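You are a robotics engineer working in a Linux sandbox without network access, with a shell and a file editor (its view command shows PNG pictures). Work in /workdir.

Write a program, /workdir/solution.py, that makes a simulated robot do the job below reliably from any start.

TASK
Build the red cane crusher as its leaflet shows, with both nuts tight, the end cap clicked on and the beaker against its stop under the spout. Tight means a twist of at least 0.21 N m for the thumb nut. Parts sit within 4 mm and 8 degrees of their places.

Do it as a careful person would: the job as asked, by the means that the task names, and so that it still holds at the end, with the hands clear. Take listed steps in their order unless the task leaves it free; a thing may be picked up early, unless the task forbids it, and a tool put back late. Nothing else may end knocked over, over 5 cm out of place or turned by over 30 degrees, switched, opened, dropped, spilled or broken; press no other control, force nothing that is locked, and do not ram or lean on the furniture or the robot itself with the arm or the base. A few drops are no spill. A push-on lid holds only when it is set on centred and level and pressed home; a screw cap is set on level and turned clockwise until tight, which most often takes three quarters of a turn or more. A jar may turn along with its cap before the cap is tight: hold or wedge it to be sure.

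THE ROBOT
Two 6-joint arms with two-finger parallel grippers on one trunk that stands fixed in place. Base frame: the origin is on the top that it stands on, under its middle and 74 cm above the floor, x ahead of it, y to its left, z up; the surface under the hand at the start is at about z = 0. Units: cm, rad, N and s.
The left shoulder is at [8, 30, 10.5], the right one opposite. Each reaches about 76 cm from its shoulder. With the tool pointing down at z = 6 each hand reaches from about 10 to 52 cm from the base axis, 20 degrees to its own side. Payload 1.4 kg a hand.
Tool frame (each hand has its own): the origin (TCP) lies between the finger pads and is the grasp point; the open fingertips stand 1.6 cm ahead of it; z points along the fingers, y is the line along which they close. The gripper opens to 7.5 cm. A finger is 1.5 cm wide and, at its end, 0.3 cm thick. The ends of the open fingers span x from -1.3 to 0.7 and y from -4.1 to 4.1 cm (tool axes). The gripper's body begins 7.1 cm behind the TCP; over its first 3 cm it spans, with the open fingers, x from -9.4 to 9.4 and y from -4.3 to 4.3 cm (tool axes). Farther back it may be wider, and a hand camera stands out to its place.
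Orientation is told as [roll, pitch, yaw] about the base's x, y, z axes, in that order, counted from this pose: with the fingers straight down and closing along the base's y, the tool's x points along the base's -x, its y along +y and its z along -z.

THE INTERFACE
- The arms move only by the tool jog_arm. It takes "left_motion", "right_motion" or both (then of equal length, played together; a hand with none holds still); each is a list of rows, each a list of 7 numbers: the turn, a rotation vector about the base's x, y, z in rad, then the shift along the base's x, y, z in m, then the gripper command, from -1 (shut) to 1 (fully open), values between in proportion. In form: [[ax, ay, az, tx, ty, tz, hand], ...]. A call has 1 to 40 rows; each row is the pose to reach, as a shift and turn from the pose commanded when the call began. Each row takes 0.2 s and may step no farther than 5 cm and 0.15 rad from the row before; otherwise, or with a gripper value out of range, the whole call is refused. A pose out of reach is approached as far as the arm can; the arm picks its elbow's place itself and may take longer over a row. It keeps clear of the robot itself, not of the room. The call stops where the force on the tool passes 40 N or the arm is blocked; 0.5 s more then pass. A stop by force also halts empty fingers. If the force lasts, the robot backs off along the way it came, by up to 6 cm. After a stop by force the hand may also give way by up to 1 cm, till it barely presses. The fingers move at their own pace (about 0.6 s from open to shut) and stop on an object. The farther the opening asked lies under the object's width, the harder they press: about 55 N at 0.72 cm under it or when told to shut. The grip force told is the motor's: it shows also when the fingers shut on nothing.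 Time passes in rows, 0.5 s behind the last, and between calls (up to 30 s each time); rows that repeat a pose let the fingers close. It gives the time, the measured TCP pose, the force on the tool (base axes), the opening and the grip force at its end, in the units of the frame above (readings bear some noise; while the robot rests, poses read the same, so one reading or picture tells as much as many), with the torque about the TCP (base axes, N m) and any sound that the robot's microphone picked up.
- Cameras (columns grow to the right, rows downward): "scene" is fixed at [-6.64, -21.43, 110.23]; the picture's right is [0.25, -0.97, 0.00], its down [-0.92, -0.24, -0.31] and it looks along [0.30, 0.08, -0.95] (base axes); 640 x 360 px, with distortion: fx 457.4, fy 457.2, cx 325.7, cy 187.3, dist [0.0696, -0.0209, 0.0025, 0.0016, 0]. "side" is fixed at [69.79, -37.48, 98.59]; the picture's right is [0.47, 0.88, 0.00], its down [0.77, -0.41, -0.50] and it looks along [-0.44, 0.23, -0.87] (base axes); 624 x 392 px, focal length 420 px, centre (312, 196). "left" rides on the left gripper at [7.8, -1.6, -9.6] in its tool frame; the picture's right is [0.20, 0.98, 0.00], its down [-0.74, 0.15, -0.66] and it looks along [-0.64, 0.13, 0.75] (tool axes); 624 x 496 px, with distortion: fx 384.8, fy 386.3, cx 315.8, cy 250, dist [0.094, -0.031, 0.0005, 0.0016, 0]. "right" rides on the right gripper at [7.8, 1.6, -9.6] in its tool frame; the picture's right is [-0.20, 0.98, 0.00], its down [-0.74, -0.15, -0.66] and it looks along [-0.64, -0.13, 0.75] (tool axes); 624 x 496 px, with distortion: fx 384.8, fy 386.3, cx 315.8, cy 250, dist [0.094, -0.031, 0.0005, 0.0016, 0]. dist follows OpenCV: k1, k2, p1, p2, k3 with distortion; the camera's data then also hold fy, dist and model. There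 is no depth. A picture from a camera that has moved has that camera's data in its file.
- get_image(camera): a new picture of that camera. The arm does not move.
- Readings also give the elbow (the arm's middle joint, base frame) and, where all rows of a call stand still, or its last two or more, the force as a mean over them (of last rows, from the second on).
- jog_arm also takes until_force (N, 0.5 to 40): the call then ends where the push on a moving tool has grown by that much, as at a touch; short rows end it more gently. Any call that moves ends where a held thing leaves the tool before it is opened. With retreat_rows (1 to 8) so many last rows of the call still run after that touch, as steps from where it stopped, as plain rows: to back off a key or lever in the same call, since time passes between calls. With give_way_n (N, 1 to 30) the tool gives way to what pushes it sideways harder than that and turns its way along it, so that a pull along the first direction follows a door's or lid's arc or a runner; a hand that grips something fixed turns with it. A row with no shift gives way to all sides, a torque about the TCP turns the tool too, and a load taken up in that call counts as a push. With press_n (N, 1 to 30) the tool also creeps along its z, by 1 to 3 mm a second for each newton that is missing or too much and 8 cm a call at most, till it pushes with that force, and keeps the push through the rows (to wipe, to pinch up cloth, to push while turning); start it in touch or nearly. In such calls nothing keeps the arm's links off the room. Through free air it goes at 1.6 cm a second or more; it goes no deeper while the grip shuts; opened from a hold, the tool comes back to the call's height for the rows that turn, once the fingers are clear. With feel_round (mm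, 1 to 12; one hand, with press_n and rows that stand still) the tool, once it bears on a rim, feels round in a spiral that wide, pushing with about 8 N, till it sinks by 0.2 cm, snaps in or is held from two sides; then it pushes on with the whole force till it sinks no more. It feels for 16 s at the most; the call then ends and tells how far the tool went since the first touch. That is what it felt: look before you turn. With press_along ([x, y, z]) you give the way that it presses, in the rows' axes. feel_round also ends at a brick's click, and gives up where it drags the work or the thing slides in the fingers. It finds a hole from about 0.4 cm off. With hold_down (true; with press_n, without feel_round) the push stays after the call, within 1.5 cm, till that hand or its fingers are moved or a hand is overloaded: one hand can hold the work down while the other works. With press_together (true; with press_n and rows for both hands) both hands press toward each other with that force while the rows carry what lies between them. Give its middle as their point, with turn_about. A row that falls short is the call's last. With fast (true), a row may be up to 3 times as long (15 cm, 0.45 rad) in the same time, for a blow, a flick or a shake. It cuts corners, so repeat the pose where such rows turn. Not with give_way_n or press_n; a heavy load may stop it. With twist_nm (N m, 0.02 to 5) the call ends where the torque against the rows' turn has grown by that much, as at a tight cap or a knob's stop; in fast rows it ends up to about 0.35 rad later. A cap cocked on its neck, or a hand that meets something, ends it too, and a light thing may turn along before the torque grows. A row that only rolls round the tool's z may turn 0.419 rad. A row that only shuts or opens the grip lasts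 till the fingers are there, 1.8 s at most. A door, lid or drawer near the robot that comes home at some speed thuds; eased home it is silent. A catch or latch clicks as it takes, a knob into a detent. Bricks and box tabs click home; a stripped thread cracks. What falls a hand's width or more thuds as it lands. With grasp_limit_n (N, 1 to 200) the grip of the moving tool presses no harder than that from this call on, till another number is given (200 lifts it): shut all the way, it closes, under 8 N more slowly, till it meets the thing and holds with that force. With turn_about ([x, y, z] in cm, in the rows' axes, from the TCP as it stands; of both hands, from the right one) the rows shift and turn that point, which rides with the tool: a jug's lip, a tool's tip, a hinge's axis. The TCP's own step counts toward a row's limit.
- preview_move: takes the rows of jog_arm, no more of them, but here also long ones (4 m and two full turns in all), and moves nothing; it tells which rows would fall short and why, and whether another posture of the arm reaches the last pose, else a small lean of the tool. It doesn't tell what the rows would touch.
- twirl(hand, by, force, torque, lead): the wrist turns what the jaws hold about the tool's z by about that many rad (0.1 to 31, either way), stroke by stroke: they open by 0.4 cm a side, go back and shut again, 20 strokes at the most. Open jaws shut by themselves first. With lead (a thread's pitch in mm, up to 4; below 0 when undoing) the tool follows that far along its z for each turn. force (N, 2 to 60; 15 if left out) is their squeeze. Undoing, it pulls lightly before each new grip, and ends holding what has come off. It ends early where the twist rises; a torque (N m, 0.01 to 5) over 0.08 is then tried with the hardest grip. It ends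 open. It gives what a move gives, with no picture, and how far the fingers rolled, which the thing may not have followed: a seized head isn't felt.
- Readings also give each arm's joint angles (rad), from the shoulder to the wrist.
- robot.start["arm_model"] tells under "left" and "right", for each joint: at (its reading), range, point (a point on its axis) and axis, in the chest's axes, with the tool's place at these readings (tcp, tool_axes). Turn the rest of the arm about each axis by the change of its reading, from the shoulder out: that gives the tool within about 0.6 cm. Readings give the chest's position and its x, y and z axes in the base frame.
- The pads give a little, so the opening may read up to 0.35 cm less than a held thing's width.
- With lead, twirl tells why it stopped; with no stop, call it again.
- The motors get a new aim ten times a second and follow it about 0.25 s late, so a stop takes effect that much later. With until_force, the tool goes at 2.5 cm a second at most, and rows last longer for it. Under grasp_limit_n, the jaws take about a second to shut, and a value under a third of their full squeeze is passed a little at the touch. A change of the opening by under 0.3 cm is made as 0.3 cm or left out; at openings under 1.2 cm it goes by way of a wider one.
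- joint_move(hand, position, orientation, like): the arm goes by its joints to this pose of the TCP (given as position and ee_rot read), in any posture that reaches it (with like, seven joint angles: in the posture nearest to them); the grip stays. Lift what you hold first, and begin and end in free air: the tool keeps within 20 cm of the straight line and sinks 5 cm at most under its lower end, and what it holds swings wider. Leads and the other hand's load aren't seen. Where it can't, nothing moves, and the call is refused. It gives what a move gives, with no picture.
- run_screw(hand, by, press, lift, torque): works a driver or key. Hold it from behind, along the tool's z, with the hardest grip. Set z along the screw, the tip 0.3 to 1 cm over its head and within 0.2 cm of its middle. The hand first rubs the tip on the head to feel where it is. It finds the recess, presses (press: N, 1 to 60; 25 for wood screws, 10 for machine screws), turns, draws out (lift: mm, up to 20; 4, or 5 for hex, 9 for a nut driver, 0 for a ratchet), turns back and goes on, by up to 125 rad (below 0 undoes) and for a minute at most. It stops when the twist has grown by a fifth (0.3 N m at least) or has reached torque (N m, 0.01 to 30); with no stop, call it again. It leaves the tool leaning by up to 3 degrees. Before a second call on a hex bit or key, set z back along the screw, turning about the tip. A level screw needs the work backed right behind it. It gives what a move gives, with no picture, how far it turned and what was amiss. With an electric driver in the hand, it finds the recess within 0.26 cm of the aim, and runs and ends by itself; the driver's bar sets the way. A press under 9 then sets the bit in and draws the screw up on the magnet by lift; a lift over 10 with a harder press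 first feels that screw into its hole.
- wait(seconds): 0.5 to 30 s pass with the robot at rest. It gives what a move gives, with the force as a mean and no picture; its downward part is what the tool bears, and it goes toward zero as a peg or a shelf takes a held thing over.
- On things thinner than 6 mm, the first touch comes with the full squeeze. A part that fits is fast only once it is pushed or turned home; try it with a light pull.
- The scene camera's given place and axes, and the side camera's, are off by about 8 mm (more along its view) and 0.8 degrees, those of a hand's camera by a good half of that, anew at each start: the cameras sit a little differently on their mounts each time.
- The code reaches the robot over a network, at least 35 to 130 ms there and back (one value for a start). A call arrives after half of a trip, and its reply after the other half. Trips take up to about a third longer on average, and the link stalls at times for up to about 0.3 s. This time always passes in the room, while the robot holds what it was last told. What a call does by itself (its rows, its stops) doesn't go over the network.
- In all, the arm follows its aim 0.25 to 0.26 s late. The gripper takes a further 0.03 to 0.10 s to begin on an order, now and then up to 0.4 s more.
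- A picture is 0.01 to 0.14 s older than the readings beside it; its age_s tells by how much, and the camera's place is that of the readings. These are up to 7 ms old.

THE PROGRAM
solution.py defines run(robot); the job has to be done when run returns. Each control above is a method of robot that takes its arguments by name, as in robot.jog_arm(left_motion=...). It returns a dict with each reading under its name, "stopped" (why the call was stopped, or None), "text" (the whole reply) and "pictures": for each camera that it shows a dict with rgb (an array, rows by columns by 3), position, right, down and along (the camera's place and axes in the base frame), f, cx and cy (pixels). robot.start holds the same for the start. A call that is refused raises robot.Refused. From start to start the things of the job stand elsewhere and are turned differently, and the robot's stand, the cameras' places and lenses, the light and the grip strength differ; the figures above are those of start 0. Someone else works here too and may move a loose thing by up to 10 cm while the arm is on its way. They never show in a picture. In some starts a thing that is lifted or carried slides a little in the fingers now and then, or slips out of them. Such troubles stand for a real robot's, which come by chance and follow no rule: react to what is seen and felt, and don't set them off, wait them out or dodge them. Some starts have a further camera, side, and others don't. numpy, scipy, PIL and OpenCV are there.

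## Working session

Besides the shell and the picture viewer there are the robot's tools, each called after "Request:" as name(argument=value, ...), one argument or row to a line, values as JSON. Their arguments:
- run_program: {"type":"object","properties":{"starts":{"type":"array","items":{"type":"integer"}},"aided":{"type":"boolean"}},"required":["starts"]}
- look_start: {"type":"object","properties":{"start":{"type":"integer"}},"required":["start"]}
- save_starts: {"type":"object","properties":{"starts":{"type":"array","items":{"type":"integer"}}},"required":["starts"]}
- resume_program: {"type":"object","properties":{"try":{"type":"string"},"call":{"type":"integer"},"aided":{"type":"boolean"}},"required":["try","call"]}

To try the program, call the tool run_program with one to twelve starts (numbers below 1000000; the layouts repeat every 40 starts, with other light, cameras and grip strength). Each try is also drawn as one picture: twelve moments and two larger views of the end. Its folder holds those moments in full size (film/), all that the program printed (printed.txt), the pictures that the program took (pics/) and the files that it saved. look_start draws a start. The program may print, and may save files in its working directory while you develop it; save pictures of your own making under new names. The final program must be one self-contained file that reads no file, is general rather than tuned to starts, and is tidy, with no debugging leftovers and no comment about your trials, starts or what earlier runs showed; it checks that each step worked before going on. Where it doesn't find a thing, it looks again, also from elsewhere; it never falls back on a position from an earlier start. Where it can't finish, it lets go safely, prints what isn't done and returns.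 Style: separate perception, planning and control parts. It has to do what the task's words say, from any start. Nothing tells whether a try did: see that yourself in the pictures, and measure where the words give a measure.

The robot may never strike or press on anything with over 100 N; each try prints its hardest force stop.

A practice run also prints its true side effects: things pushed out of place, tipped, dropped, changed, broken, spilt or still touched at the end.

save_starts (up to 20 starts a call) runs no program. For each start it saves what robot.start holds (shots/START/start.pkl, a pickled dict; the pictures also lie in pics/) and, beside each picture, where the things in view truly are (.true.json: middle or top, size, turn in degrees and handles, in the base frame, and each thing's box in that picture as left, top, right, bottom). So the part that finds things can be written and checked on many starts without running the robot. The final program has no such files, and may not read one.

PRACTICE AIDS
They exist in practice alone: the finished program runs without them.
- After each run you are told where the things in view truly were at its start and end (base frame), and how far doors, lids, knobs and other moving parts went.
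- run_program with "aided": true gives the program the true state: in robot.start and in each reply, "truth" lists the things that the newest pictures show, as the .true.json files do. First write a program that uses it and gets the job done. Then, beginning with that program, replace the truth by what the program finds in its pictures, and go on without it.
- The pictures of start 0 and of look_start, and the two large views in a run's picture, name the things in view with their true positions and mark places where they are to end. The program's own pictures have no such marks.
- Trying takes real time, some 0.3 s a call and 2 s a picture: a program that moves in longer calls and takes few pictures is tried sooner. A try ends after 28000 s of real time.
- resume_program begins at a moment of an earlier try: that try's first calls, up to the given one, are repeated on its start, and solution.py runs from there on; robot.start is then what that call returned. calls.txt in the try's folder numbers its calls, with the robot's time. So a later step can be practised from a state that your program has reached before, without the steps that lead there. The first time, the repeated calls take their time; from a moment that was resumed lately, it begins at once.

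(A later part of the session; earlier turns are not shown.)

View /workdir/tmp/a.png

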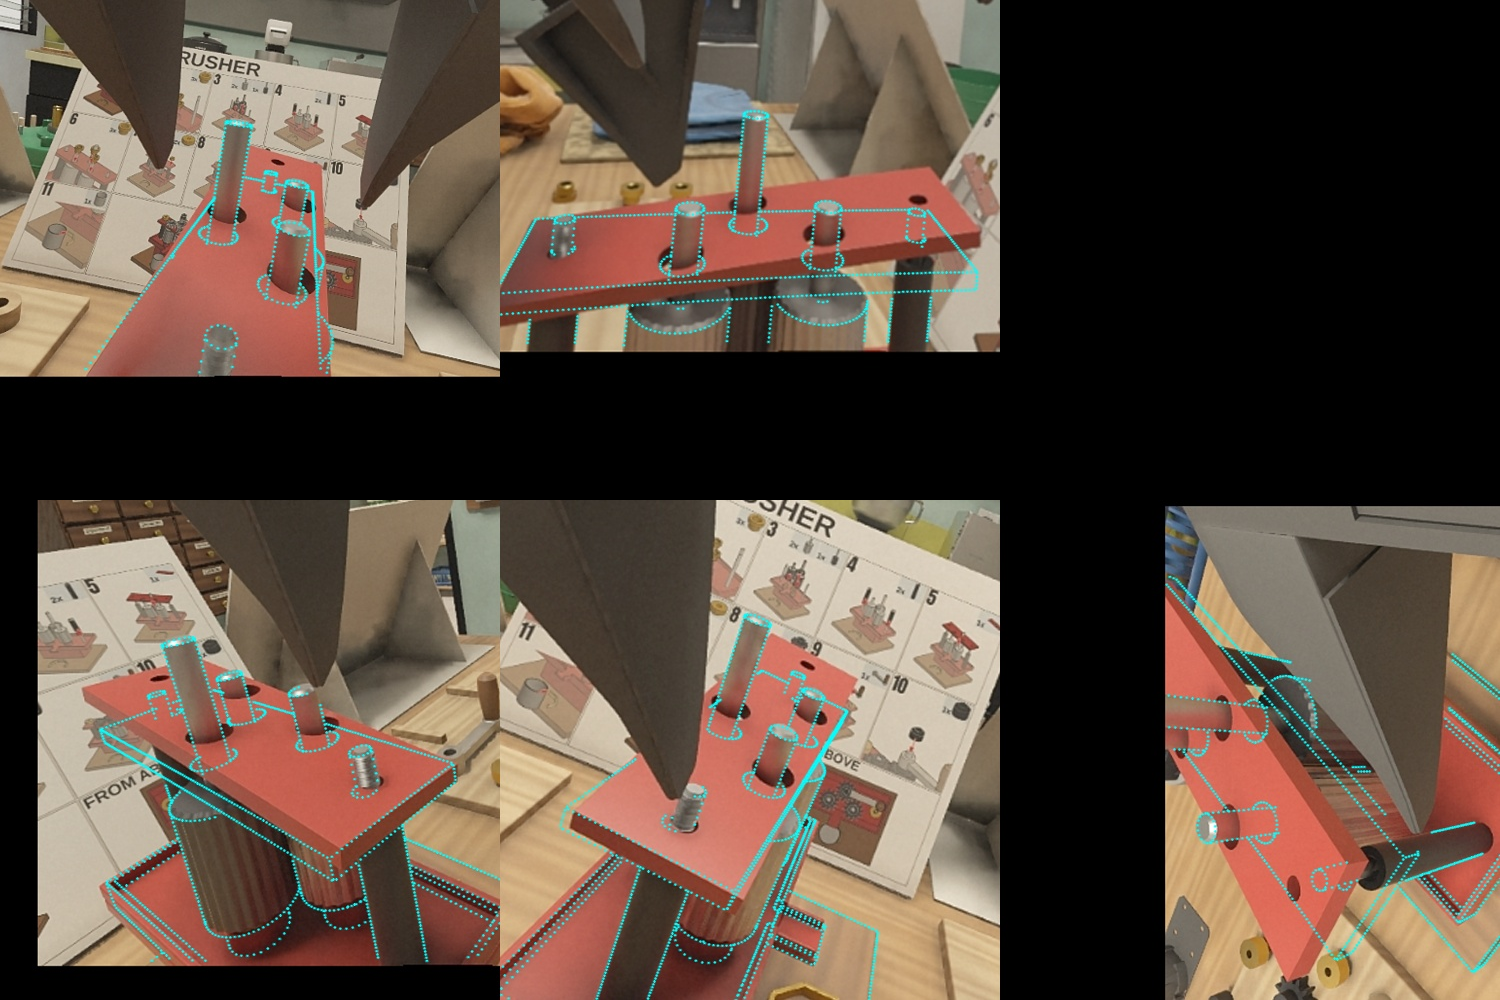

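```bash
cd /workdir && cat > tmp/q20.py <<'E'
import re,glob,collections,numpy as np
S=collections.defaultdict(list)
for f in sorted(glob.glob('runs/02[3-8]_start*/log.txt')):
    seat=None;last=None;yaw=None
    for l in open(f):
        l=re.sub(r'[\[\],]',' ',l);w=l.split()
        if not w: continue
        if w[0]=='LEG': seat=int(w[1])
        if w[0]=='slide': last=(float(w[2]),float(w[-1]))
        if w[0]=='off': yaw=float(w[-1])
        if w[0]=='VERIFY' and last:
            i=[k for k,x in enumerate(w) if re.match(r'-?\d',x)][0]
            S[seat].append((last[0],last[1],float(w[i]),float(w[i+4]),f[5:-8]))
            if seat in(14,): print(f[5:-8],seat,yaw,w[-1],w[i],end=' | ')
            last=None
print()
for s in sorted(S):
    a=np.array([x[:4] for x in S[s]]);o=np.argsort(-a[:,0])[:3]
    print(s,len(a),'med',np.median(a[:,0]),'top',[S[s][k] for k in o])
E
python3 tmp/q20.py; grep -n "^def follows" -A16 src/*.py | cut -d- -f3-; grep -n "PLATE = \|_plate\|STUDS =\|STUD_TOP" src/c_shape.py
```

```text
026_start4 14 -109.79 -110.66 0.64 | 027_start12 14 -156.88 -155.69 0.69 | 027_start20 14 80.09 80.86 0.66 | 027_start22 14 -33.3 -34.56 0.53 | 027_start28 14 -90.14 -89.88 0.69 | 027_start29 14 131.36 132.0 0.67 | 027_start31 14 90.85 92.96 0.73 | 028_start0 14 -115.77 -112.85 0.68 | 028_start12 14 -160.94 -160.48 0.22 | 028_start12 14 156.26 157.1 0.25 | 028_start12 14 -70.48 -71.24 0.07 | 028_start18 14 -156.91 -160.9 0.23 | 028_start18 14 169.22 171.81 0.05 | 028_start18 14 120.42 120.4 0.14 | 028_start22 14 -90.77 -90.63 0.7 | 028_start31 14 -22.58 -22.31 0.75 | 028_start32 14 -131.55 -130.43 0.68 | 
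0 20 med 0.46 top [(0.65, 9.0, 0.76, 0.07, '027_start0'), (0.59, 11.6, 0.77, 0.02, '026_start2'), (0.59, 8.5, 0.64, 0.09, '027_start29')]
1 20 med 0.49 top [(0.68, 21.5, 0.75, 0.1, '027_start12'), (0.63, 15.3, 0.73, 0.08, '028_start12'), (0.6, 12.0, 0.58, 0.14, '028_start0')]
2 20 med 0.45999999999999996 top [(0.63, 17.5, 0.71, 0.13, '026_start2'), (0.61, 10.4, 0.56, 0.12, '028_start0'), (0.57, 20.7, 0.74, 0.16, '028_start12')]
3 20 med 0.11 top [(0.95, 12.1, 0.76, 0.21, '027_start29'), (0.43, 4.6, 0.12, -0.15, '027_start0'), (0.31, 6.2, 0.73, 0.31, '028_start0')]
4 18 med 0.125 top [(0.24, 6.7, 0.69, 0.14, '028_start0'), (0.23, 6.1, 0.69, 0.2, '026_start2'), (0.23, 1.1, 0.67, 0.19, '028_start38')]
5 16 med 0.10500000000000001 top [(0.24, -0.9, 0.63, 0.14, '026_start4'), (0.23, 2.0, 0.71, 0.16, '028_start0'), (0.18, 4.5, 0.57, 0.15, '028_start18')]
6 16 med 0.01 top [(0.17, 2.4, 0.77, 0.03, '026_start4'), (0.09, 5.3, 0.88, -0.03, '028_start32'), (0.05, 12.3, 0.81, 0.01, '027_start20')]
7 16 med 0.05 top [(8.97, 25.7, 0.7, 0.02, '028_start22'), (0.22, 2.6, 0.99, 0.03, '027_start31'), (0.16, 7.9, 0.89, -0.02, '028_start36')]
8 16 med 0.07 top [(1.17, 20.2, 0.92, -0.04, '027_start28'), (1.08, 23.5, 0.18, 0.79, '028_start36'), (0.57, 15.0, 0.95, 0.81, '027_start20')]
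9 14 med 0.435 top [(0.62, 9.1, 0.8, 0.07, '028_start32'), (0.6, 9.6, 0.7, 0.24, '026_start2'), (0.57, 7.8, 0.75, 0.18, '028_start0')]
10 14 med 0.475 top [(0.7, 10.2, 0.66, 0.11, '028_start0'), (0.65, 11.5, 0.75, 0.18, '026_start2'), (0.64, 7.6, 0.73, 0.1, '027_start29')]
11 13 med 0.48 top [(0.72, 6.5, 0.75, 0.15, '028_start0'), (0.67, 4.2, 0.88, 0.08, '026_start4'), (0.55, 4.2, 0.69, 0.09, '028_start18')]
12 13 med -0.02 top [(0.02, 7.9, 0.77, 0.06, '028_start12'), (0.01, 5.5, 0.78, 0.05, '026_start4'), (0.01, 7.7, 0.83, 0.04, '028_start22')]
13 13 med 0.01 top [(0.08, 7.1, 0.74, 0.1, '028_start0'), (0.05, 5.6, 0.84, 0.03, '027_start28'), (0.04, 3.5, 0.87, 0.05, '027_start29')]
14 17 med 0.08 top [(3.69, 11.9, 0.14, 0.13, '028_start18'), (3.63, 19.8, 0.07, 1.04, '028_start12'), (1.8, 17.2, 0.25, 0.2, '028_start12')]
15 11 med 0.08 top [(0.12, 7.2, 0.68, 0.15, '028_start32'), (0.11, 7.8, 0.73, 0.12, '027_start31'), (0.09, 9.6, 0.73, 0.07, '027_start22')]
16 10 med 0.045 top [(0.09, 9.9, 0.69, 0.12, '028_start0'), (0.06, 8.7, 0.67, 0.1, '027_start20'), (0.05, 9.7, 0.75, 0.11, '027_start29')]
17 10 med 0.03 top [(0.14, 4.3, 0.72, 0.17, '026_start4'), (0.14, 8.7, 0.51, 0.25, '027_start31'), (0.12, 6.5, 0.46, -0.2, '027_start29')]
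18 9 med 0.3 top [(0.38, 3.4, 0.81, 0.31, '027_start28'), (0.35, 4.1, 0.79, 0.33, '027_start31'), (0.34, 0.2, 0.89, 0.07, '028_start22')]
19 8 med -0.06 top [(0.12, 0.0, 0.58, 0.17, '028_start32'), (0.0, 5.0, 0.63, -0.06, '027_start29'), (-0.03, 2.5, 0.59, -0.04, '027_start28')]
src/h_plan.py:285:def follows(kind, before, after, point):
    """The motion of a part from one pose to another, a round one's turn about its axis left out."""
    if kind.fold == 1:
        return after @ inverse(before)
    start = carry(before, point)
    return shifted(turn_about(start, rot_onto(before[:3, 2], after[:3, 2])), carry(after, point) - start)


def meeting_pose(spaces, holds, rng):
    """A part's pose in free air in which both hands can take their holds on it, and draw back from them."""
    poses = pose(rng.uniform((18, -28, 10), (42, 28, 38), (60000, 3)), Rotation.random(60000, rng).as_matrix())
    for hand, space in spaces.items():
        poses = poses[space.arm.room(space.arm.joints_for(poses @ holds[hand])) > 0.15]
    efforts, q = np.zeros(len(poses)), {}
    for hand, space in spaces.items():
        q[hand] = space.arm.joints_for(poses @ holds[hand])
        efforts += 2 * ramp(-space.clearance(q[hand]), -4, -1.5)
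118:STUDS = ((-8.2, 3.2), (8.2, 3.2))
119:BOARD_TOP, BASE_TOP, TRAY_FLOOR, SOCKET_TOP, STUD_TOP = 1.2, 1.6, 8.0, 9.2, 18.6
133:    fine += [tube(0.4, TRAY_FLOOR, STUD_TOP, at=at) for at in STUDS]
161:def _plate_shape():
199:PLATE = Kind("top plate", _plate_shape(), ("red",), (0,), 1,
255:         + [Seat(SLEEVE, (*at, TRAY_FLOOR), (STUD_TOP - TRAY_FLOOR,)) for at in STUDS]
258:         + [Seat(NUT, (*at, PLATE_TOP + THREAD), (STUD_TOP - PLATE_TOP - THREAD,)) for at in STUDS]
```

```bash
cd /workdir && cat src/j_hands.py
```

```text
PARK = np.array([-1.1, -0.3, 1.25, 1.4, 1.57, 0.0])
FREE = 2.3


class Hands:
    """Moves the hands among the things on the table, and takes and lets go of parts."""

    def __init__(self, robot):
        self.drive, self.rng = Driver(robot), np.random.default_rng(0)
        self.arms, self.scene, self.held = self.drive.arms, Scene(), {}
        self.unseen, self.floor = [block((43, 90), (-100, 100), (0, 27.5))], 19.0
        self.last_seen = None

    def holds(self, hand):
        """Whether there is something between the fingers."""
        drive = self.drive
        return drive.readings[f"{hand}_grip_force"] > 4 and drive.opening(hand) > drive.asked[hand] + 0.08

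    def forget(self, part):
        """Takes a part off the scene, to be sought round where it was."""
        self.scene.parts.remove(part)
        self.last_seen = part.kind, part.middle()

    def in_tool(self, hand):
        """The held part's pose in the tool frame."""
        return self.arms[hand].mount() @ self.held[hand].frame.at

    def riding(self, hand, *openings):
        balls = [hand_balls(hand, opening) for opening in openings or [self.drive.opening(hand)]]
        if hand in self.held:
            own = self.held[hand].kind.balls
            balls.append(np.c_[carry(self.in_tool(hand), own[:, :3]), own[:, 3]])
        return np.concatenate(balls)

    def balls(self, hand, q=None):
        return self.arms[hand].balls(self.drive.joints(hand) if q is None else q, self.riding(hand))

    def space(self, hand, *openings, without=()):
        return Space(self.arms[hand], self.riding(hand, *openings), self.scene.solids(without) + self.unseen,
                     self.balls(OTHER[hand]), self.floor)

    def park(self, hand):
        if travel_between(self.drive.joints(hand), PARK) > 0.1:
            self.go(hand, PARK, tidy=False)

    def make_room(self, hand, postures):
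        """Parks the other arm if it stands near any of the postures."""
        near = Space(self.arms[hand], self.riding(hand), [], self.balls(OTHER[hand]), floor=-99)
        alone = Space(self.arms[hand], self.riding(hand), [], floor=-99)
        if np.any(near.clearance(postures, 3.0) < alone.clearance(postures, 3.0) - 0.01):
            self.park(OTHER[hand])

    def go(self, hand, goal, opening=None, tidy=True):
        """Takes an arm to a posture, clear of everything; the fingers change their opening in free air."""
        drive, start = self.drive, self.drive.joints(hand)
        if tidy:
            self.make_room(hand, start + (goal - start) * np.linspace(0.2, 1, 9)[:, None])
        openings = [drive.opening(hand)] + [opening] * (opening is not None)
        space, wide = self.space(hand), self.space(hand, *openings)
        unfound = {kind for kind in self.scene.missing() if kind.shape.size > 3}
        laden = hand in self.held and travel_between(start, goal) > 0.6 and unfound <= {self.held[hand].kind}
        if not laden and wide.line_is_free(start, goal, np.clip(wide.clearance([start, goal]).min() - 0.05, 0.8, FREE)):
            drive.follow(hand, [start, goal], opening=opening)
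            return
        out = space.way_out(start, 1.0, self.rng)
        out += wide.way_out(out[-1], FREE, self.rng)[1:]
        into = wide.way_out(goal, FREE, self.rng)[::-1]
        try:
            between = laden and wide.low_way(out[-1], into[0], self.rng) or wide.path(out[-1], into[0], self.rng)
        except Trouble:
            if not tidy:
                raise
            self.park(OTHER[hand])
            between = self.space(hand, *openings).path(out[-1], into[0], self.rng)
        drive.follow(hand, out, 7.0)
        drive.follow(hand, between, 14.0 if drive.load[hand] > 0.1 else 20.0, opening)
        drive.follow(hand, into, 7.0)

    def withdraw(self, hand, gap=1.5):
        self.drive.follow(hand, self.space(hand).way_out(self.drive.joints(hand), gap, self.rng), 7.0)

    def approach(self, hand, part, grip, grasp):
        """The opening, and the step back from a grasp, with which the fingers best get round a part."""
        arm, best = self.arms[hand], (-np.inf,)
        up = unit(Z - grasp[:3, 1] * grasp[2, 1])
        backs = [rot_about(grasp[:3, 1], turn) @ unit(share * up - (1 - share) * grasp[:3, 2]) * length
                 for share, turn in ((0, 0), (0.5, 0), (1, 0), (0, 0.5), (0, -0.5)) for length in (5.0, 3.5, 2.5)]
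        steps = np.array([0, 0.15, 0.3, 0.5, 0.75, 1])[:, None, None] * backs
        q = arm.joints_for(shifted(grasp, steps)).reshape(-1, 6)
        for more in (2.0, 1.3, 0.8, 0.5):
            opening = min(grip.width + more, FULL_OPENING)
            space = Space(arm, hand_balls(hand, opening), self.scene.solids())
            gaps = space.clearance(q, 1.5, SLOPE).reshape(6, -1)
            merits = 3 * np.minimum(gaps.min(0), 0.6) + np.minimum(gaps, 0.9).mean(0) + gaps[-1] + 0.1 * norm(backs)
            merits += 0.1 * more - 0.01 * np.arange(len(backs))
            if merits.max() > best[0]:
                best = merits.max(), gaps[:, merits.argmax()].min(), opening, backs[merits.argmax()]
        if best[1] < -GRAZE - 0.1:
            raise Trouble(f"no room for the fingers round the {part.kind.name}")
        return best[2:]

    def pinch(self, hand, part, grip):
        """Shuts the fingers on a part. Tells by how much they then stand wider than the grip's width."""
        self.drive.fingers(hand, max(grip.width - grip.slack - (0.45 if part.kind is BEAKER else 1.0), 0))
        log("closed", part.kind.name, round(self.drive.opening(hand) - grip.width, 2), self.drive.readings[f"{hand}_grip_force"])
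        return self.drive.opening(hand) - grip.width

    def take_over(self, hand, part, grip):
        """Checks that the fingers have got a part, which from then on rides with the hand's camera."""
        drive, kind = self.drive, part.kind
        if not -0.45 - grip.slack < drive.opening(hand) - grip.width < 0.2:
            drive.fingers(hand, min(max(grip.width, drive.opening(hand)) + 1.0, FULL_OPENING))
            raise Missed(f"the fingers did not get the {kind.name}")
        held = inverse(drive.tool(hand)) @ part.frame.world()
        point, axis = carry(held, grip.point), held[:3, 2]
        square = rot_onto(axis, axis if grip.slack else unit(axis * [1, 0, 1]))
        held = shifted(turn_about(point, square) @ held, -point[1] * Y)
        mount = self.arms[hand].mount()
        turn = np.kron(np.eye(2), mount[:3, :3])
        cov = doubt(np.array([0.7, 2, 0.7]) * DEG, (0.12, 0.05, 0.12))
        cov[:3, :3] += np.outer(axis, axis) * (4 * DEG) ** 2 * (kind.fold > 0)
        part.frame = Frame(inverse(mount) @ held, turn.T @ cov @ turn, Frame(drive.tool(hand) @ mount, None))
        self.scene.parts.remove(part)
        self.held[hand] = part

    def let_go(self, hand, more=0.7):
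        """Opens the fingers a little; the part stays where it is."""
        part, at = self.held[hand], self.drive.tool(hand) @ self.in_tool(hand)
        self.drive.relax(hand)
        self.drive.fingers(hand, min(self.drive.opening(hand) + 0.1 + more, FULL_OPENING))
        del self.held[hand]
        part.loosen(at)
        self.scene.parts.append(part)
        return part
```

```bash
cd /workdir && sed -n 159,222p src/c_shape.py; ./lg.sh 028_start22 7 8 "^hold|inspect|measure| v0" | head -24; ./lg.sh 027_start28 8 9 "^hold|inspect|measure| v0" | tail -8;  ./lg.sh 027_start20 8 9 "^hold|inspect|measure| v0" | tail -32
```

```text
def _plate_shape():
    holes = [(x, y - 3.2, 0.46) for x, y in STUDS] + [(x, y - 3.2, 0.93) for x, y in SOCKETS]
    return Shape([block((-10, 10), (-3, 3), (0, 0.8), holes)], pitch=0.2)


def _stand_shape():
    """A leaflet's stand: the card leans towards +x, over the foot sheet, on two gussets."""
    lean = pose(axes=rot_about(Y, CARD_LEAN))
    card = block((0, 0.3), (-21.1, 21.1), (0, 30.6)).moved(lean)
    sheet = block((0, SHEET_DEPTH), (-21.1, 21.1), (0, 0.25))
    tip, top = np.array([18.6, 0, 0.25]), carry(lean, (0.3, 0, 24.2))
    slope = pose(tip, rot_onto(Z, unit(top - tip)))
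    pieces = [(slope, (-13, 0), (-1, 9)), (slope, (-6.9, 0), (9, 15)), (slope, (-2, 0), (15, 20)), (lean, (0, 5), (3, 19))]
    gussets = [block(xs, (y - 0.15, y + 0.15), zs).moved(at) for y in (-12.7, 12.7) for at, xs, zs in pieces]
    return Shape([card, sheet], [card, sheet] + gussets, pitch=0.5,
                 lines=[(top + y * Y, tip + y * Y, unit([1, 0, 0.3])) for y in (-12.7, 12.7)])


BASE = Kind("base", _base_shape())
BUSH = Kind("bush", Shape([tube(0.87, 0, 1.1, 0.63), tube(1.25, 1.1, 1.55, 0.63, smooth=True),
                           tube(1.25, 1.1, 1.7, 0.78)], [tube(0.87, 0, 1.1), tube(1.25, 1.1, 1.7)]),
            ("brass",), (0, 180, 71, 90), 0,
            [Grip((0, 0, 1.4), 2.5, past=(0.68, 0.18)), Grip((0, 0, 0.45), 1.74, past=(0.3, 0.5), effort=0.2),
             Grip((0, 0, 1.4), 2.5, 1.3, past=(0.1, 0.1), effort=5.0)],
            ((0, 0), (71, 71), (103, 71)))
SHORT_ROLL = Kind("short roll", _roll_shape(11.3), ("grey", "black", "ribbed", "thick"), (0, 90), 0,
                  [Grip((0, 0, 5.0), 4.28, 0.0), Grip((0, 0, 6.4), 4.28, 0.4), Grip((0, 0, 9.3), 1.18, 0.0, effort=0.3),
                   Grip((0, 0, 3.2), 4.28, 1.25, effort=6.0), Grip((0, 0, 5.6), 4.28, 1.25, effort=6.0),
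                   Grip((0, 0, 2.3), 4.28, 1.25, effort=8.0), Grip((0, 0, 8.6), 1.18, effort=4.0),
                   Grip((0, 0, 10.6), 1.18, effort=4.0)],
                  ((90, 90),), 0.3)
LONG_ROLL = Kind("long roll", _roll_shape(14.4), SHORT_ROLL.signs, (0, 90), 0,
                 SHORT_ROLL.grips + [Grip((0, 0, 12.0), 1.18, 0.4, effort=0.4)], ((90, 90),), 0.3)
ROLLS = (SHORT_ROLL, LONG_ROLL)
RIBS = Shape([tube(2.1, 1.9, 7.0, smooth=True)], pitch=0.3,
             lines=[(2.1 * out + 1.9 * Z, 2.1 * out + 7 * Z, out) for out in heading(np.arange(18) * np.pi / 9)])
SLEEVE = Kind("sleeve", Shape([tube(0.94, 0, 8.3, 0.55)]), ("black", "grey", "thin"), (0, 90), 0,
              [Grip((0, 0, 6.6), 1.88, 0.4), Grip((0, 0, 4.2), 1.88)], ((0, 0), (90, 90)), 0.03)
PLATE = Kind("top plate", _plate_shape(), ("red",), (0,), 1,
             [Grip((x, 0, 0.4), 6.0, past=(0.65, 0.65), turns=2) for x in (0, -3, 3, -6.6, 6.6)]
             + [Grip((x, 0, 0.4), 6.0, past=(0.27, 0.27), effort=3.0, turns=2) for x in (0, -3, 3)], mass=0.17)
NUT = Kind("thumb nut", Shape([tube(0.87, 0, 0.5, 0.5), tube(1.47, 0.5, 1.5, 0.42)]), ("brass",), (0, 90, 55, 180), 0,
           [Grip((0, 0, 1.0), 2.9, past=(0.65, 0.35))], ((0, 0), (20, 0), (90, 90), (103, 90)))
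GEAR = Kind("gear", _gear_shape(), ("black", "grey"), (0, 180, 24, 150, 90), 12,
            [Grip((0, 0, 1.6), 2.4, past=(0.5, 0.3))], ((0, 0), (30, 0), (90, 90)), 0.03)
CRANK = Kind("crank", _crank_shape(), ("grey",), (0, 85, -85), 1,
             [Grip((0, 0, 1.3), 2.6, past=(0.9, 0.5)), Grip((8.8, 0, 4.2), 2.2, effort=4.0),
              Grip((8.8, 0, 3.3), 2.2, 1.3, effort=8.0)],
             ((0, 0), (89, 89), (-89, -89)), 0.06)
CAP = Kind("end cap", Shape([tube(1.2, 0, 1.25)], [tube(1.2, 0, 1.6)], rings=[(0, 0, 0, 0.66, -1)]), ("black",),
           (0, 180, 90), 0, [Grip((0, 0, 0.75), 2.4, past=(0.5, 0.55))], ((0, 0), (20, 0), (90, 90), (103, 90)))
BEAKER = Kind("beaker", Shape([tube(2.52, 0, 0.2, smooth=True), tube(2.52, 0, 4.8, 2.37)], [tube(2.52, 0, 4.8)],
                              pitch=0.25), ("grey",), (0, 25, 90), 0,
              [Grip((0, 0, 3.4), 5.04, 0.4), Grip((0, 0, 4.2), 5.04, 1.25, effort=4.0, turns=48)],
              ((0, 0), (20, 0), (90, 90)))
TILE = block((-14, 14), (-14, 14), (0, BOARD_TOP))
TILE_CORE = block((-13.8, 13.8), (-13.8, 13.8), (0, BOARD_TOP - 0.25))
BOARDS = {1: Shape([TILE] + [tube(1.6, BOARD_TOP, 2.9, 0.66, (9.05, y)) for y in (-8.5, 0, 8.5)], pitch=0.3),
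          -1: Shape([TILE], [TILE] + [block((6.3, 13.7), (y - 0.5, y + 0.5), (1.2, 2.2)) for y in (-5, 5)], pitch=0.3)}
STAND = _stand_shape()


LEG 7 sleeve left [28.86 -13.79 5.33] 30.0 (0, 0, 6.6) False 4.45
sighted sleeve [-0.2 0.44 -0.19] 0.77
sighted sleeve [0.17 -0.1 -0.17] 0.79
at grasp [0.06 0.06 -0.05]
closed sleeve -0.2 50.1
side view 0.54 103
off [0.01 0.2 12.05] tilt [-0.24 0.29] yaw -7.34
peck 10.6 10.24 [0.64 0.48 -0.] [-3.4, -0.7, 15.2] 1.68
off [0.17 0.19 10.61] tilt [-0.66 -0.02] yaw -6.88
slide 8.81 9.5 [0.93 0.57 -0.] [-0.6, -1.4, 8.3]
slide 7.7 8.97 [1.02 0.61 -0.] [-7.8, -6.1, 25.7]
VERIFY sleeve 0.7 40.5 [0.02 0. 0.02] [-0.18 -0.25] -6.73
== checkpoint 398 s08 t=898 cpu=252
real 1592
slide 2.8 2.75 [0.07 -0.06 0.] [-0.5, -1.4, -3.9]
off [-0.1 -0.14 2.71] tilt [0.34 0.11] yaw -0.04
peck 2.3 1.82 [0.07 0.08 0.] [-0.3, -1.9, 6.8] 5.94
slide 0.02 1.17 [0.01 0.11 -0.] [-1.9, -6.0, 20.2]
VERIFY top plate 0.92 467.31 [0.05 -0.04 -0.04] [0.31 -0.03] -0.09
== checkpoint 347 s09 t=776 cpu=148
real 1304
plan bush 1.3 2.0
peck 6.4 5.74 [-0.1 0.11 -0.] [2.4, 1.7, -1.0] 5.96
slide 3.94 3.95 [-0.26 -0.04 -0.] [1.0, 1.3, -0.5]
slide 3.8 3.72 [-0.19 0.02 -0.] [1.8, 2.8, -0.4]
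off [0.09 0.16 3.67] tilt [0.17 -0.49] yaw 0.11
peck 3.3 2.47 [-0.02 -0.07 -0.] [0.2, 1.5, -0.1] 5.96
slide 2.8 2.67 [0.09 -0.13 0.] [-3.1, 0.1, -4.6]
off [-0.09 -0.05 2.65] tilt [0.27 0.1] yaw -0.23
peck 2.3 1.59 [-0.08 -0.06 -0.] [1.4, 2.7, 0.3] 5.96
slide -0.21 0.58 [-0.11 0.21 -0.] [-1.8, -6.1, 14.9]
slide -0.25 0.57 [-0.12 0.21 -0.] [-1.6, -5.8, 15.0]
VERIFY top plate 0.95 474.47 [0.12 -0.04 0.81] [-0.01 -0.53] 0.11
VERIFY top plate 0.79 662.5 [0.07 -0.15 0.85] [-0.38 -0.32] -0.07
TROUBLE the top plate does not sit well
LEG 8 top plate left [24.36 -2.52 17.56] 37.5 (0, 0, 0.4) False 3.6
sighted top plate [-0.15 0.14 0.01] 0.92
sighted top plate [0.01 -0.01 -0.03] 0.92
at grasp [-0.13 0.02 -0.01]
closed top plate -0.04 51.3
side view 0.82 41
off [-0.04 -0.06 7.89] tilt [0. -0.52] yaw 0.08
peck 6.4 5.59 [-0.01 0.23 0.] [2.0, -2.7, -0.2] 5.96
slide 3.8 3.67 [-0.01 0.2 0.] [2.2, -1.5, -1.2]
off [0.17 0.02 3.58] tilt [-0.57 -0.06] yaw 0.17
peck 3.3 2.47 [0.02 0.12 0.] [1.0, -1.6, -0.5] 5.96
slide 2.8 2.67 [-0.04 0.18 0.] [0.7, -1.7, -2.9]
off [0.21 -0.07 2.54] tilt [-0.17 -0.29] yaw 0.32
peck 2.3 1.52 [-0.07 0.03 -0.] [2.3, -2.2, -0.6] 5.96
slide -0.25 0.02 [-0.1 0.02 -0.] [1.8, 0.1, -0.2]
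VERIFY top plate 0.86 446.43 [0.04 0.08 -0.] [-0.14 -0.05] -0.3
== checkpoint 415 s09 t=873 cpu=175
real 1419
plan bush 1.3 2.0
```

```bash
cd /workdir && cat src/i_drive.py
```

```text
# ======================================================================================================================
# Control: moving the arms
# ======================================================================================================================

class Driver:
    """Moves the arms, keeps their readings and takes their pictures. Postures are true joints unless called read."""
    STIFFNESS = np.array([250.0, 250.0, 250.0, 10.0, 10.0, 10.0])
    LAG = np.array([0.05, 0.1, 0.1, 0.28, 0.25, 0.3]) * DEG

    def __init__(self, robot):
        self.robot, self.readings = robot, dict(robot.start)
        self.lenses = {hand: robot.start["pictures"][hand] for hand in HANDS}
        self.arms, self.drawn = ({hand: Arm(hand) for hand in HANDS} for _ in range(2))
        self.aim = {hand: self.read(hand) for hand in HANDS}
        self.lead = {hand: np.zeros(6) for hand in HANDS}
        self.push = {hand: np.zeros(3) for hand in HANDS}
        self.asked = dict.fromkeys(HANDS, FULL_OPENING)
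        self.load = dict.fromkeys(HANDS, 0.0)
        self.wish = {hand: self.joints(hand) for hand in HANDS}
        self.sounds = []

    def read(self, hand):
        axes = Rotation.from_euler("xyz", self.readings[f"{hand}_ee_rot"]).as_matrix() @ TOOL_DOWN
        return self.drawn[hand].joints_for(pose(self.readings[f"{hand}_position"], axes))

    def joints(self, hand):
        return self.arms[hand].true_joints(self.read(hand), self.load[hand])

    def give(self, hand, q):
        """By how much the load and the push keep the joints from their aims."""
        arm = self.arms[hand]
        pushing = self.push[hand] @ arm.jacobian(q, arm.tool(q)[..., :3, 3])[..., 3:, :] / 100
        return (arm.torques(q, self.load[hand]) - arm.torques(q) - pushing) / self.STIFFNESS

    def relax(self, hand):
        """Aims the arm where it is, so that it neither bears nor presses on anything."""
        q = self.joints(hand)
        self.load[hand], self.push[hand] = 0.0, np.zeros(3)
        self.play(hand, [q] * 2)

    def tool(self, hand):
        return self.arms[hand].tool(self.joints(hand))

    def opening(self, hand):
        return self.readings[f"{hand}_opening"]

    def balls(self, hand):
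        return self.arms[hand].balls(self.joints(hand), hand_balls(hand, self.opening(hand)))

    def picture(self, hand):
        shot = self.robot.get_image(camera=hand)["pictures"][hand]
        frame = Frame(self.tool(hand) @ self.arms[hand].mount(), doubt(0.2 * DEG, 0.08))
        return Picture(shot, hand, self.read(hand), frame, [self.balls(each) for each in HANDS])

    def play(self, hand, postures, openings=None, **options):
        """Aims at one posture after the other, 0.2 s each. Returns why the arm stopped early, or None."""
        postures = np.array(postures)
        if np.isnan(postures).any():
            raise Trouble(f"the {hand} arm cannot reach there")
        aims = self.arms[hand].read_joints(postures, self.load[hand]) - self.give(hand, postures)
        for aim, step in zip(aims, np.diff(postures, axis=0, prepend=[self.wish[hand]])):
            self.lead[hand] = np.clip(self.lead[hand] + step, -self.LAG, self.LAG)
            aim[:] = np.clip(aim + self.lead[hand], JOINT_LOW - 0.012, JOINT_HIGH + 0.012)
        self.wish[hand] = postures[-1]
        openings = np.broadcast_to(self.asked[hand] if openings is None else openings, len(aims))
        steps = step_between(*(self.drawn[hand].tool(q) for q in (np.r_[[self.aim[hand]], aims[:-1]], aims)))
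        counts = np.ceil(np.maximum(norm(steps[:, :3]) / 0.135, norm(steps[:, 3:]) / 4.5) + 1e-9).astype(int)
        aims = np.concatenate([np.linspace(a, b, count + 1)[1:]
                               for a, b, count in zip([self.aim[hand], *aims], aims, counts)])
        openings = np.repeat(np.clip(openings, 0, FULL_OPENING), counts)
        for first in range(0, len(aims), 40):
            part = slice(first, first + 40)
            rows = step_between(self.drawn[hand].tool(self.aim[hand]), self.drawn[hand].tool(aims[part]))
            rows = np.c_[rows[:, :3], rows[:, 3:] / 100, 2 * openings[part] / FULL_OPENING - 1]
            try:
                reply = self.robot.jog_arm(**{f"{hand}_motion": rows.tolist()}, **options)
            except self.robot.Refused as refusal:
                raise Trouble(f"a move of the {hand} arm was refused ({refusal})") from refusal
            self.readings = {**self.readings, **reply}
            self.sounds += [reply["heard"]] if reply.get("heard") else []
            self.aim[hand], self.asked[hand] = aims[part][-1], openings[part][-1]
            stopped = reply["stopped"] or next((key for key in reply if "as far as" in key or "short" in key), None)
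            if stopped:
                self.aim[hand], self.wish[hand] = self.read(hand), self.joints(hand)
                return stopped
        return None

    def fingers(self, hand, opening):
        self.play(hand, [self.wish[hand]] * 3, opening)

    def follow(self, hand, way, speed=20.0, opening=None):
        """Goes along postures in free air at about `speed` cm a second, slowing down at each of them."""
        if len(way) < 2:
            return
        postures = []
        for a, b in zip(way, way[1:]):
            sweep = np.abs(b - a) @ [35, 30, 28, 20, 15, 10]
            count = int(np.ceil(0.62 * sweep / (0.2 * speed))) + 1
            share = np.linspace(0, 1, count + 1)[1:, None]
            postures += list(a + (b - a) * (0.4 * share + 0.6 * share ** 2 * (3 - 2 * share)))
        stopped = self.play(hand, postures + [way[-1]], opening)
        if stopped:
            raise Trouble(f"the {hand} arm stopped on its way ({stopped})")

    def line(self, hand, goal, start=None, step=0.5):
        """The postures that take the tool straight to a pose."""
        arm = self.arms[hand]
        start = arm.tool(self.wish[hand]) if start is None else start
        whole = step_between(start, goal)
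        count = int(max(norm(whole[3:]), 12 * norm(whole[:3])) / step) + 1
        q = arm.joints_for(nudged(start, whole * np.linspace(0, 1, count + 1)[1:, None]))
        if arm.room(q).min() < -0.01:
            raise Trouble(f"the {hand} arm cannot reach along its line")
        return q

    def reach(self, hand, goal, speed=5.0):
        """Takes the tool straight to a pose nearby."""
        stopped = self.play(hand, self.line(hand, goal, step=0.2 * speed))
        if stopped:
            raise Trouble(f"the {hand} arm stopped on its way ({stopped})")
```

```bash
cd /workdir && cp -r src bak/src_ctx13a && cat dev/sub.py && cat > tmp/ed1.py <<'E'
exec(open('dev/sub.py').read())
between('g_track','def find_turn(','def sits_well(','''def find_turn(scene, part, pictures):
    """Finds how far a seated part is turned about its axis."""
    screens = scene.screens([part])

    def evidence(turn):
        frame = Frame(part.seat.at(turn), None, scene.base.frame)
        found = [Outline(picture, part.kind.shape, frame, screens).scores(3) for picture in pictures]
        return sum(scores.max() - 0.25 * weight for scores, weight in found)

    turns = yaw_of(part.frame.at) + np.arange(0, 360 / part.kind.fold, 1.5) * DEG
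    part.frame.at = part.seat.at(max(turns, key=evidence))


def find_in_seat(scene, part, pictures):
    """The pose, in the base's frame, in which pictures show a part in or before its seat; None if they do not."""
    shape, base, screens = part.kind.shape, scene.base.frame, scene.screens([part])
    turned = [other for other, (fit, weight) in find_crusher(scene, pictures).items()
              if fit < {CRANK: 0.7, GEAR: 0.6}.get(other.kind, -np.inf) and weight > 30]
    for other in turned:
        find_turn(scene, other, pictures)
    if turned:
        find_crusher(scene, pictures)
    for picture in pictures:
        picture.frame.cov = doubt(0.05 * DEG, 0.02)
    shifts = np.outer(np.arange(-0.3, 1.8, 0.05), base.at[:3, :3] @ part.seat.out)

    def settled(start):
        start = seek(shape, start, pictures, shifts, screens)[1]
        return refine(shape, start, pictures, screens, doubt(3 * DEG, 0.2), (3, 3, 2.5, 2))

    found = [settled(part.frame.world())]
    if found[0][1] < 0.6 and part.kind is PLATE:
        found += [settled(base.at @ pose(part.seat.place, rot_about(Y, tilt))) for tilt in np.arange(-9, 9.1, 1.5) * DEG]
    weight, fit, frame = max(found, key=lambda each: each[1])
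    at = inverse(base.at) @ frame.at
    log("VERIFY", part.kind.name, fit, weight, at[:3, 3] - part.seat.place, at[:2, 2] / DEG, yaw_of(at) / DEG)
    return at if fit > 0.42 and weight > 20 else None


''')
sub('k_work','''        self.seated, self.watched = None, False
''','''        self.seated, self.watched = None, False
        self.places = (np.array([(x, 0, 0) for x, _ in STUDS]) if seat.kind is PLATE
                       else 0.7 * heading(np.arange(4) * np.pi / 2))
''')
sub('k_work','''        places = [(x, 0, 0) for x, _ in STUDS] if seat.kind is PLATE else heading(np.arange(4) * np.pi / 2) * 0.7
        points = np.concatenate([carry(at, places)''','''        points = np.concatenate([carry(at, self.places)''')
sub('k_work','''        """Finds in fresh pictures the tool's pose, as the arm's model has it, in which the part is seated."""''',
'''        """Finds in fresh pictures the tool's pose, as the arm's model has it, in which the part is seated. Tells how
        far the hindmost of the part's places has still to go."""''')
sub('k_work','''        self.seated = into_model @ move @ inverse(into_model) @ self.drive.tool(self.hand)
''','''        self.seated = into_model @ move @ inverse(into_model) @ self.drive.tool(self.hand)
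        places = carry(part.frame.world(), self.places)
        log("to go", (places - carry(move, places)) @ self.out)
        return np.max((places - carry(move, places)) @ self.out)
''')
sub('k_work','''                if not misses and norm(self.offset()[1]) < 0.35:
                    return
                self.measure(gate)
                if norm(self.offset()[1]) < 0.6:
                    return
''','''                plain = not misses and norm(self.offset()[1]) < 0.35 and (seat.kind, gate) != (PLATE, seat.gates[-1])
                if plain or self.measure(gate) < gate - 0.15 and norm(self.offset()[1]) < 0.6:
                    return
''')
between('l_build','    def confirm(','    def align_crank(','''    def confirm(self, part):
        """Checks that a part sits in its seat. If it does not, it counts as loose or as lost."""
        scene, seat = self.scene, part.seat

        def look_closely():
            self.check_base()
            part.sit(seat, scene.base)
            return find_in_seat(scene, part, self.view(part, (17, 28), 3))

        at = find_in_seat(scene, part, [self.drive.picture(hand) for hand in HANDS])
        if at is None or not sits_well(seat, at):
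            at = look_closely()
        if at is None:
            self.forget(part)
            self.retrieve(part.kind)
            if part.kind not in scene.missing():
                raise Trouble(f"the {part.kind.name} has fallen from its seat")
            scene.parts.append(part)
            at = look_closely()
        if at is None:
            self.forget(part)
            raise Lost(f"the {part.kind.name} is not to be seen in its seat")
        part.loosen(scene.base.frame.at @ at)
        if not sits_well(seat, at):
            raise Trouble(f"the {part.kind.name} does not sit well")
        part.sit(seat, scene.base, 0.25)

''')
E
python3 tmp/ed1.py; cat tmp/q5.py; grep -n "^class Kind" -B2 -A22 src/c_shape.py; sed -n 1,60p dev/lib.py
```

```text
def sub(f,a,b,n=1):
    f=f if '/' in f else [x for x in __import__('glob').glob('/workdir/src/%s*.py'%f)][0]
    s=open(f).read();assert a in s,(f,a);open(f,'w').write(s.replace(a,b) if n==0 else s.replace(a,b,n))
def between(f,a,b,new):
    """replace from the start of a up to (not including) b; b None = to the end"""
    f=f if '/' in f else [x for x in __import__('glob').glob('/workdir/src/%s*.py'%f)][0]
    s=open(f).read();i=s.index(a);j=len(s) if b is None else s.index(b,i+1);open(f,'w').write(s[:i]+new+s[j:])
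exec(open('dev/lib.py').read())
log=lambda *a:print(*[np.round(x,2) if isinstance(x,(np.ndarray,float)) else x for x in a]) if a[0]=='VERIFY' else None
for run,pairs in (('027_start28',((935,936),(939,941),(956,958),(972,974),(988,990),(1005,1007),(1010,1012),(1028,1030))),('027_start29',((946,947),(951,953),(965,967))),('027_start20',((942,943),(946,948)))):
    S,values=ck_scene(f'{run}/ck_*_s19');crank=[p for p in S.parts if p.kind is CRANK][0];cap=[p for p in S.parts if p.kind is CAP][0];cap.sit(cap.seat,S.base,.25)
    for a,b in pairs:
        P=[runpic(run,n,values) for n in (a,b)]
        crank.sit(crank.seat,S.base,.5);t0=time.time();print(a,b,end=' ');find_in_seat(S,crank,P)
79-
80-@dataclass(eq=False)
81:class Kind:
82-    """A kind of part, with its z along its axis. `signs` tell how it looks, its tints first, `rests` the tilts about its x
83-    in which it lies, and `fold` tells how often it repeats about its axis (0 if it is round). `puts` holds the tilts in
84-    which it may be let go on the table, each with the tilt that it then takes."""
85-    name: str
86-    shape: Shape
87-    signs: tuple = ()
88-    rests: tuple = (0,)
89-    fold: int = 0
90-    grips: tuple = ()
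91-    puts: tuple = ((0, 0),)
92-    mass: float = 0.02
93-
94-    def __post_init__(self):
95-        rim = np.concatenate([heading(np.arange(16) * np.pi / 8) + end * Z for end in (-1, 1)])
96-        self.hulls = [carry(s.at, (rim if s.round else lattice(*[(-1, 1)] * 3)) * s.half) for s in self.shape.rough]
97-        self.corners = np.concatenate(self.hulls)
98-        self.balls = np.concatenate([_balls_of(solid) for solid in self.shape.rough])
99-        self.centre = np.average([s.at[:3, 3] for s in self.shape.rough], 0, [s.half.prod() for s in self.shape.rough])
100-
101-    def resting(self, axes, middle, level):
102-        """The pose in which the part, so turned, stands on a level with its middle over a point."""
103-        origin = np.r_[middle[:2], 0] - axes @ self.shape.middle
import sys,pickle,glob,time,os
os.environ['OMP_NUM_THREADS']='1'
sys.path.insert(0,'/workdir');sys.path.insert(0,'/workdir/tmp')
from mont import mont
from truth import truth
exec(compile(''.join(open(f).read() for f in sorted(glob.glob('/workdir/src/*.py'))),'/workdir/tmp/all.py','exec'))
open('/workdir/tmp/all.py','w').write(''.join(open(f).read() for f in sorted(glob.glob('/workdir/src/*.py'))))
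cv2.setNumThreads(1)
np.set_printoptions(precision=2,suppress=True,linewidth=170)
NOM={h:Arm(h) for h in HANDS}
def rpy(e): return Rotation.from_euler('xyz',e).as_matrix()@TOOL_DOWN
def old(run):
    out=[]
    for f in sorted(glob.glob(f'/workdir/runs/{run}/p*.pkl')):
        d=pickle.load(open(f,'rb'))
        if d['cam'] in HANDS and d['tag']!='grip':
            L=d['last'];d['q']={h:NOM[h].joints_for(pose(L[h+'_position'],rpy(L[h+'_ee_rot']))) for h in HANDS};d['shot']=d['r']['pictures'][d['cam']];out.append(d)
    return out
def oldpic(d,M,cov=doubt(.12*DEG,.05)):
    h=d['cam'];B=[M[k].balls(M[k].true_joints(d['q'][k]),hand_balls(k,d['last'][k+'_opening'])) for k in HANDS]
    return Picture(d['shot'],h,d['q'][h],Frame(M[h].camera(d['q'][h])[0],cov),B)
def models(): return {h:Arm(h) for h in HANDS}
def showm(M):
    for h in HANDS: v=M[h].values;print('  ',h,'off',v[:6]/DEG,'sag',v[6:12]/DEG,'mount',v[12:15]/DEG,v[15:18],'foot',v[18:21]/DEG,v[21:])
def loadK(s):
    D=old(f'005_start{s}')+(old(f'008_start{s}') if s!=22 else [])
    a,b,cams,sup,*_=pickle.load(open(f'/workdir/tmp/K{s}.pkl','rb'));M=models();M['left'].values=a;M['right'].values=b
    P=[oldpic(d,M) for d in D]
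    for p,c,n in zip(P,cams,sup):
        if n>60: p.frame.at=c;p.frame.cov=doubt(.05*DEG,.03)
        p.n=n
    return P,M
def tri(obs):
    A=0;b=0
    for p,px in obs:
        r=unit(p.frame.at[:3,:3]@np.r_[p.slopes([px])[0],1]);m=np.eye(3)-np.outer(r,r);A=A+m;b=b+m@p.eye()
    x=np.linalg.solve(A,b);return x,max(norm(p.project(x)[0]-px) for p,px in obs)
def draw(o,size=300,pad=1.15,mark=True,r=12):
    pts,px,n,w=o.lay();c=(px.min(0)+px.max(0))/2;half=max(12,(px.max(0)-px.min(0)).max()/2*pad);k=size/2/half
    M=np.array([[-k,0,size/2+k*c[0]],[0,-k,size/2+k*c[1]]]);im=cv2.warpAffine((255*(o.picture.rgb[:,:,::-1]/255.)**0.8).astype(np.uint8),M,(size,size),flags=cv2.INTER_CUBIC)
    if mark:
        for p in px@M[:,:2].T+M[:,2]: cv2.circle(im,tuple(np.round(p*16).astype(int)),r,(255,255,0),-1,cv2.LINE_AA,4)
    return im

def survey(run,M=None):
    """pictures of a dev run, as the program would have them"""
    M=M or models();P=[]
    meta=pickle.load(open(f'/workdir/runs/{run}/meta.pkl','rb'));files=sorted(glob.glob(f'/workdir/runs/{run}/keep/*.png'));files=[f for f in files if not os.path.basename(f).startswith('000')]
    assert len(files)==len(meta),(len(files),len(meta))
    for m,f in zip(meta,files):
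        L=m['last'];q={h:NOM[h].joints_for(pose(L[h+'_position'],rpy(L[h+'_ee_rot']))) for h in HANDS}
        d=dict(cam=m['cam'],last=L,q=q,shot=dict(m['lens'],rgb=cv2.imread(f)[:,:,::-1].copy()))
        P.append(oldpic(d,M));P[-1].d=d
    return P,M
def sheet(P,cols=6,scale=.42,out='/workdir/tmp/a.png'):
    ims=[]
    for k,p in enumerate(P):
        im=np.ascontiguousarray((p if isinstance(p,np.ndarray) else p.rgb)[::-1,::-1,::-1]);cv2.putText(im,str(k),(5,45),0,1.6,(0,255,255),3);ims.append(im)
    mont(ims,cols,out,scale)
def calib(run):
```

```bash
cd /workdir && grep -n "def runpic" -A12 dev/lib.py; grep -n "def ck_scene" -A10 dev/lib.py; ls runs/028_start12/ck_* | tail -3; ls runs/028_start18/ck_* | tail -2;ls runs/028_start36/ck_* | tail -2; python3 - <<'E'
import pickle
for r,lo in (('028_start12',0),('028_start18',0),('028_start36',0)):
    import glob
    c=sorted(int(f.split('ck_')[1].split('_')[0]) for f in glob.glob(f'/workdir/runs/{r}/ck_*_s*'))[-1]
    m=pickle.load(open(f'/workdir/runs/{r}/meta.pkl','rb'))
    print(r,c,[(x['n'],x['cam'][0]) for x in m if x['n']>c][:22])
E
```

```text
114:def runpic(run,n,values,load={}):
115-    """a run's picture by call number, placed by calibrated arms"""
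116-    meta=pickle.load(open(f'/workdir/runs/{run}/meta.pkl','rb'));files=sorted(glob.glob(f'/workdir/runs/{run}/keep/*.png'),key=lambda f:int(os.path.basename(f).split('_')[0]))[-len(meta):]
117-    k=[m['n'] for m in meta].index(n);m=meta[k];L=m['last'];M=models()
118-    for h in HANDS: M[h].values=values[h]
119-    rd={h:NOM[h].joints_for(pose(L[h+'_position'],rpy(L[h+'_ee_rot']))) for h in HANDS};q={h:M[h].true_joints(rd[h],load.get(h,0)) for h in HANDS};h=m['cam']
120-    p=Picture(dict(m['lens'],rgb=cv2.imread(files[k])[:,:,::-1].copy()),h,rd[h],Frame(M[h].tool(q[h])@M[h].mount(),doubt(.2*DEG,.08)),[M[k].balls(q[k],hand_balls(k,L[k+'_opening'])) for k in HANDS])
121-    p.cams={k:M[k].tool(q[k])@M[k].mount() for k in HANDS};return p
122-def runall(run,lo=0,hi=10**6,fixed=True):
123-    """scene after the survey and the pictures between two calls"""
124-    d=pickle.load(open(f'/workdir/runs/{run}/scene.pkl','rb'));S=unpack_scene(d)
125-    ns=[m['n'] for m in pickle.load(open(f'/workdir/runs/{run}/meta.pkl','rb')) if lo<=m['n']<=hi];P=[]
126-    for n in ns:
132:def ck_scene(f):
133-    """scene and arm values of a checkpoint"""
134-    st=pickle.load(open(glob.glob('/workdir/runs/'+f+'*.pkl')[0],'rb'));K={k.name:k for k in COUNTS};S=unpack_scene(st)
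135-    S.parts=[Part(K[n],Frame(a,c,S.base.frame if k is not None else None),None if k is None else SEATS[k]) for n,a,c,k in st['full']];return S,st['values']
136-def pics45(run,n=45):
137-    meta=pickle.load(open(f'/workdir/runs/{run}/meta.pkl','rb'));files=sorted(glob.glob(f'/workdir/runs/{run}/keep/*.png'),key=lambda f:int(os.path.basename(f).split('_')[0]))[-len(meta):]
138-    M=models();P=[]
139-    for m,f in list(zip(meta,files))[:n]:
140-        L=m['last'];q={h:NOM[h].joints_for(pose(L[h+'_position'],rpy(L[h+'_ee_rot']))) for h in HANDS}
141-        d=dict(cam=m['cam'],last=L,q=q,shot=dict(m['lens'],rgb=cv2.imread(f)[:,:,::-1].copy()));P.append(oldpic(d,M,doubt(.2*DEG,.08)));P[-1].d=d;P[-1].n=m['n']
142-    return P,M
runs/028_start12/ck_492_s12.pkl
runs/028_start12/ck_645_s13.pkl
runs/028_start12/ck_814_s14.pkl
runs/028_start18/ck_603_s13.pkl
runs/028_start18/ck_761_s14.pkl
runs/028_start36/ck_348_s08.pkl
runs/028_start36/ck_625_end.pkl
028_start12 814 [(817, 'l'), (819, 'l'), (823, 'l'), (828, 'l'), (829, 'r'), (837, 'l'), (838, 'r'), (841, 'l'), (843, 'l'), (845, 'l'), (847, 'l'), (849, 'l'), (851, 'l'), (854, 'l'), (857, 'l'), (859, 'l'), (861, 'l'), (863, 'l'), (865, 'l'), (868, 'l'), (870, 'l'), (872, 'l')]
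028_start18 761 [(764, 'r'), (766, 'r'), (770, 'r'), (775, 'r'), (776, 'l'), (784, 'l'), (785, 'r'), (789, 'r'), (791, 'r'), (793, 'r'), (795, 'r'), (797, 'r'), (799, 'r'), (801, 'r'), (804, 'l'), (807, 'l'), (809, 'l'), (811, 'l'), (813, 'l'), (815, 'l'), (817, 'l'), (819, 'l')]
028_start36 348 [(352, 'l'), (354, 'l'), (358, 'l'), (363, 'l'), (364, 'r'), (367, 'l'), (368, 'r'), (371, 'l'), (372, 'r'), (379, 'l'), (380, 'r'), (383, 'l'), (385, 'l'), (387, 'l'), (389, 'l'), (391, 'l'), (393, 'l'), (395, 'l'), (397, 'l'), (399, 'l'), (401, 'l'), (403, 'l')]
```

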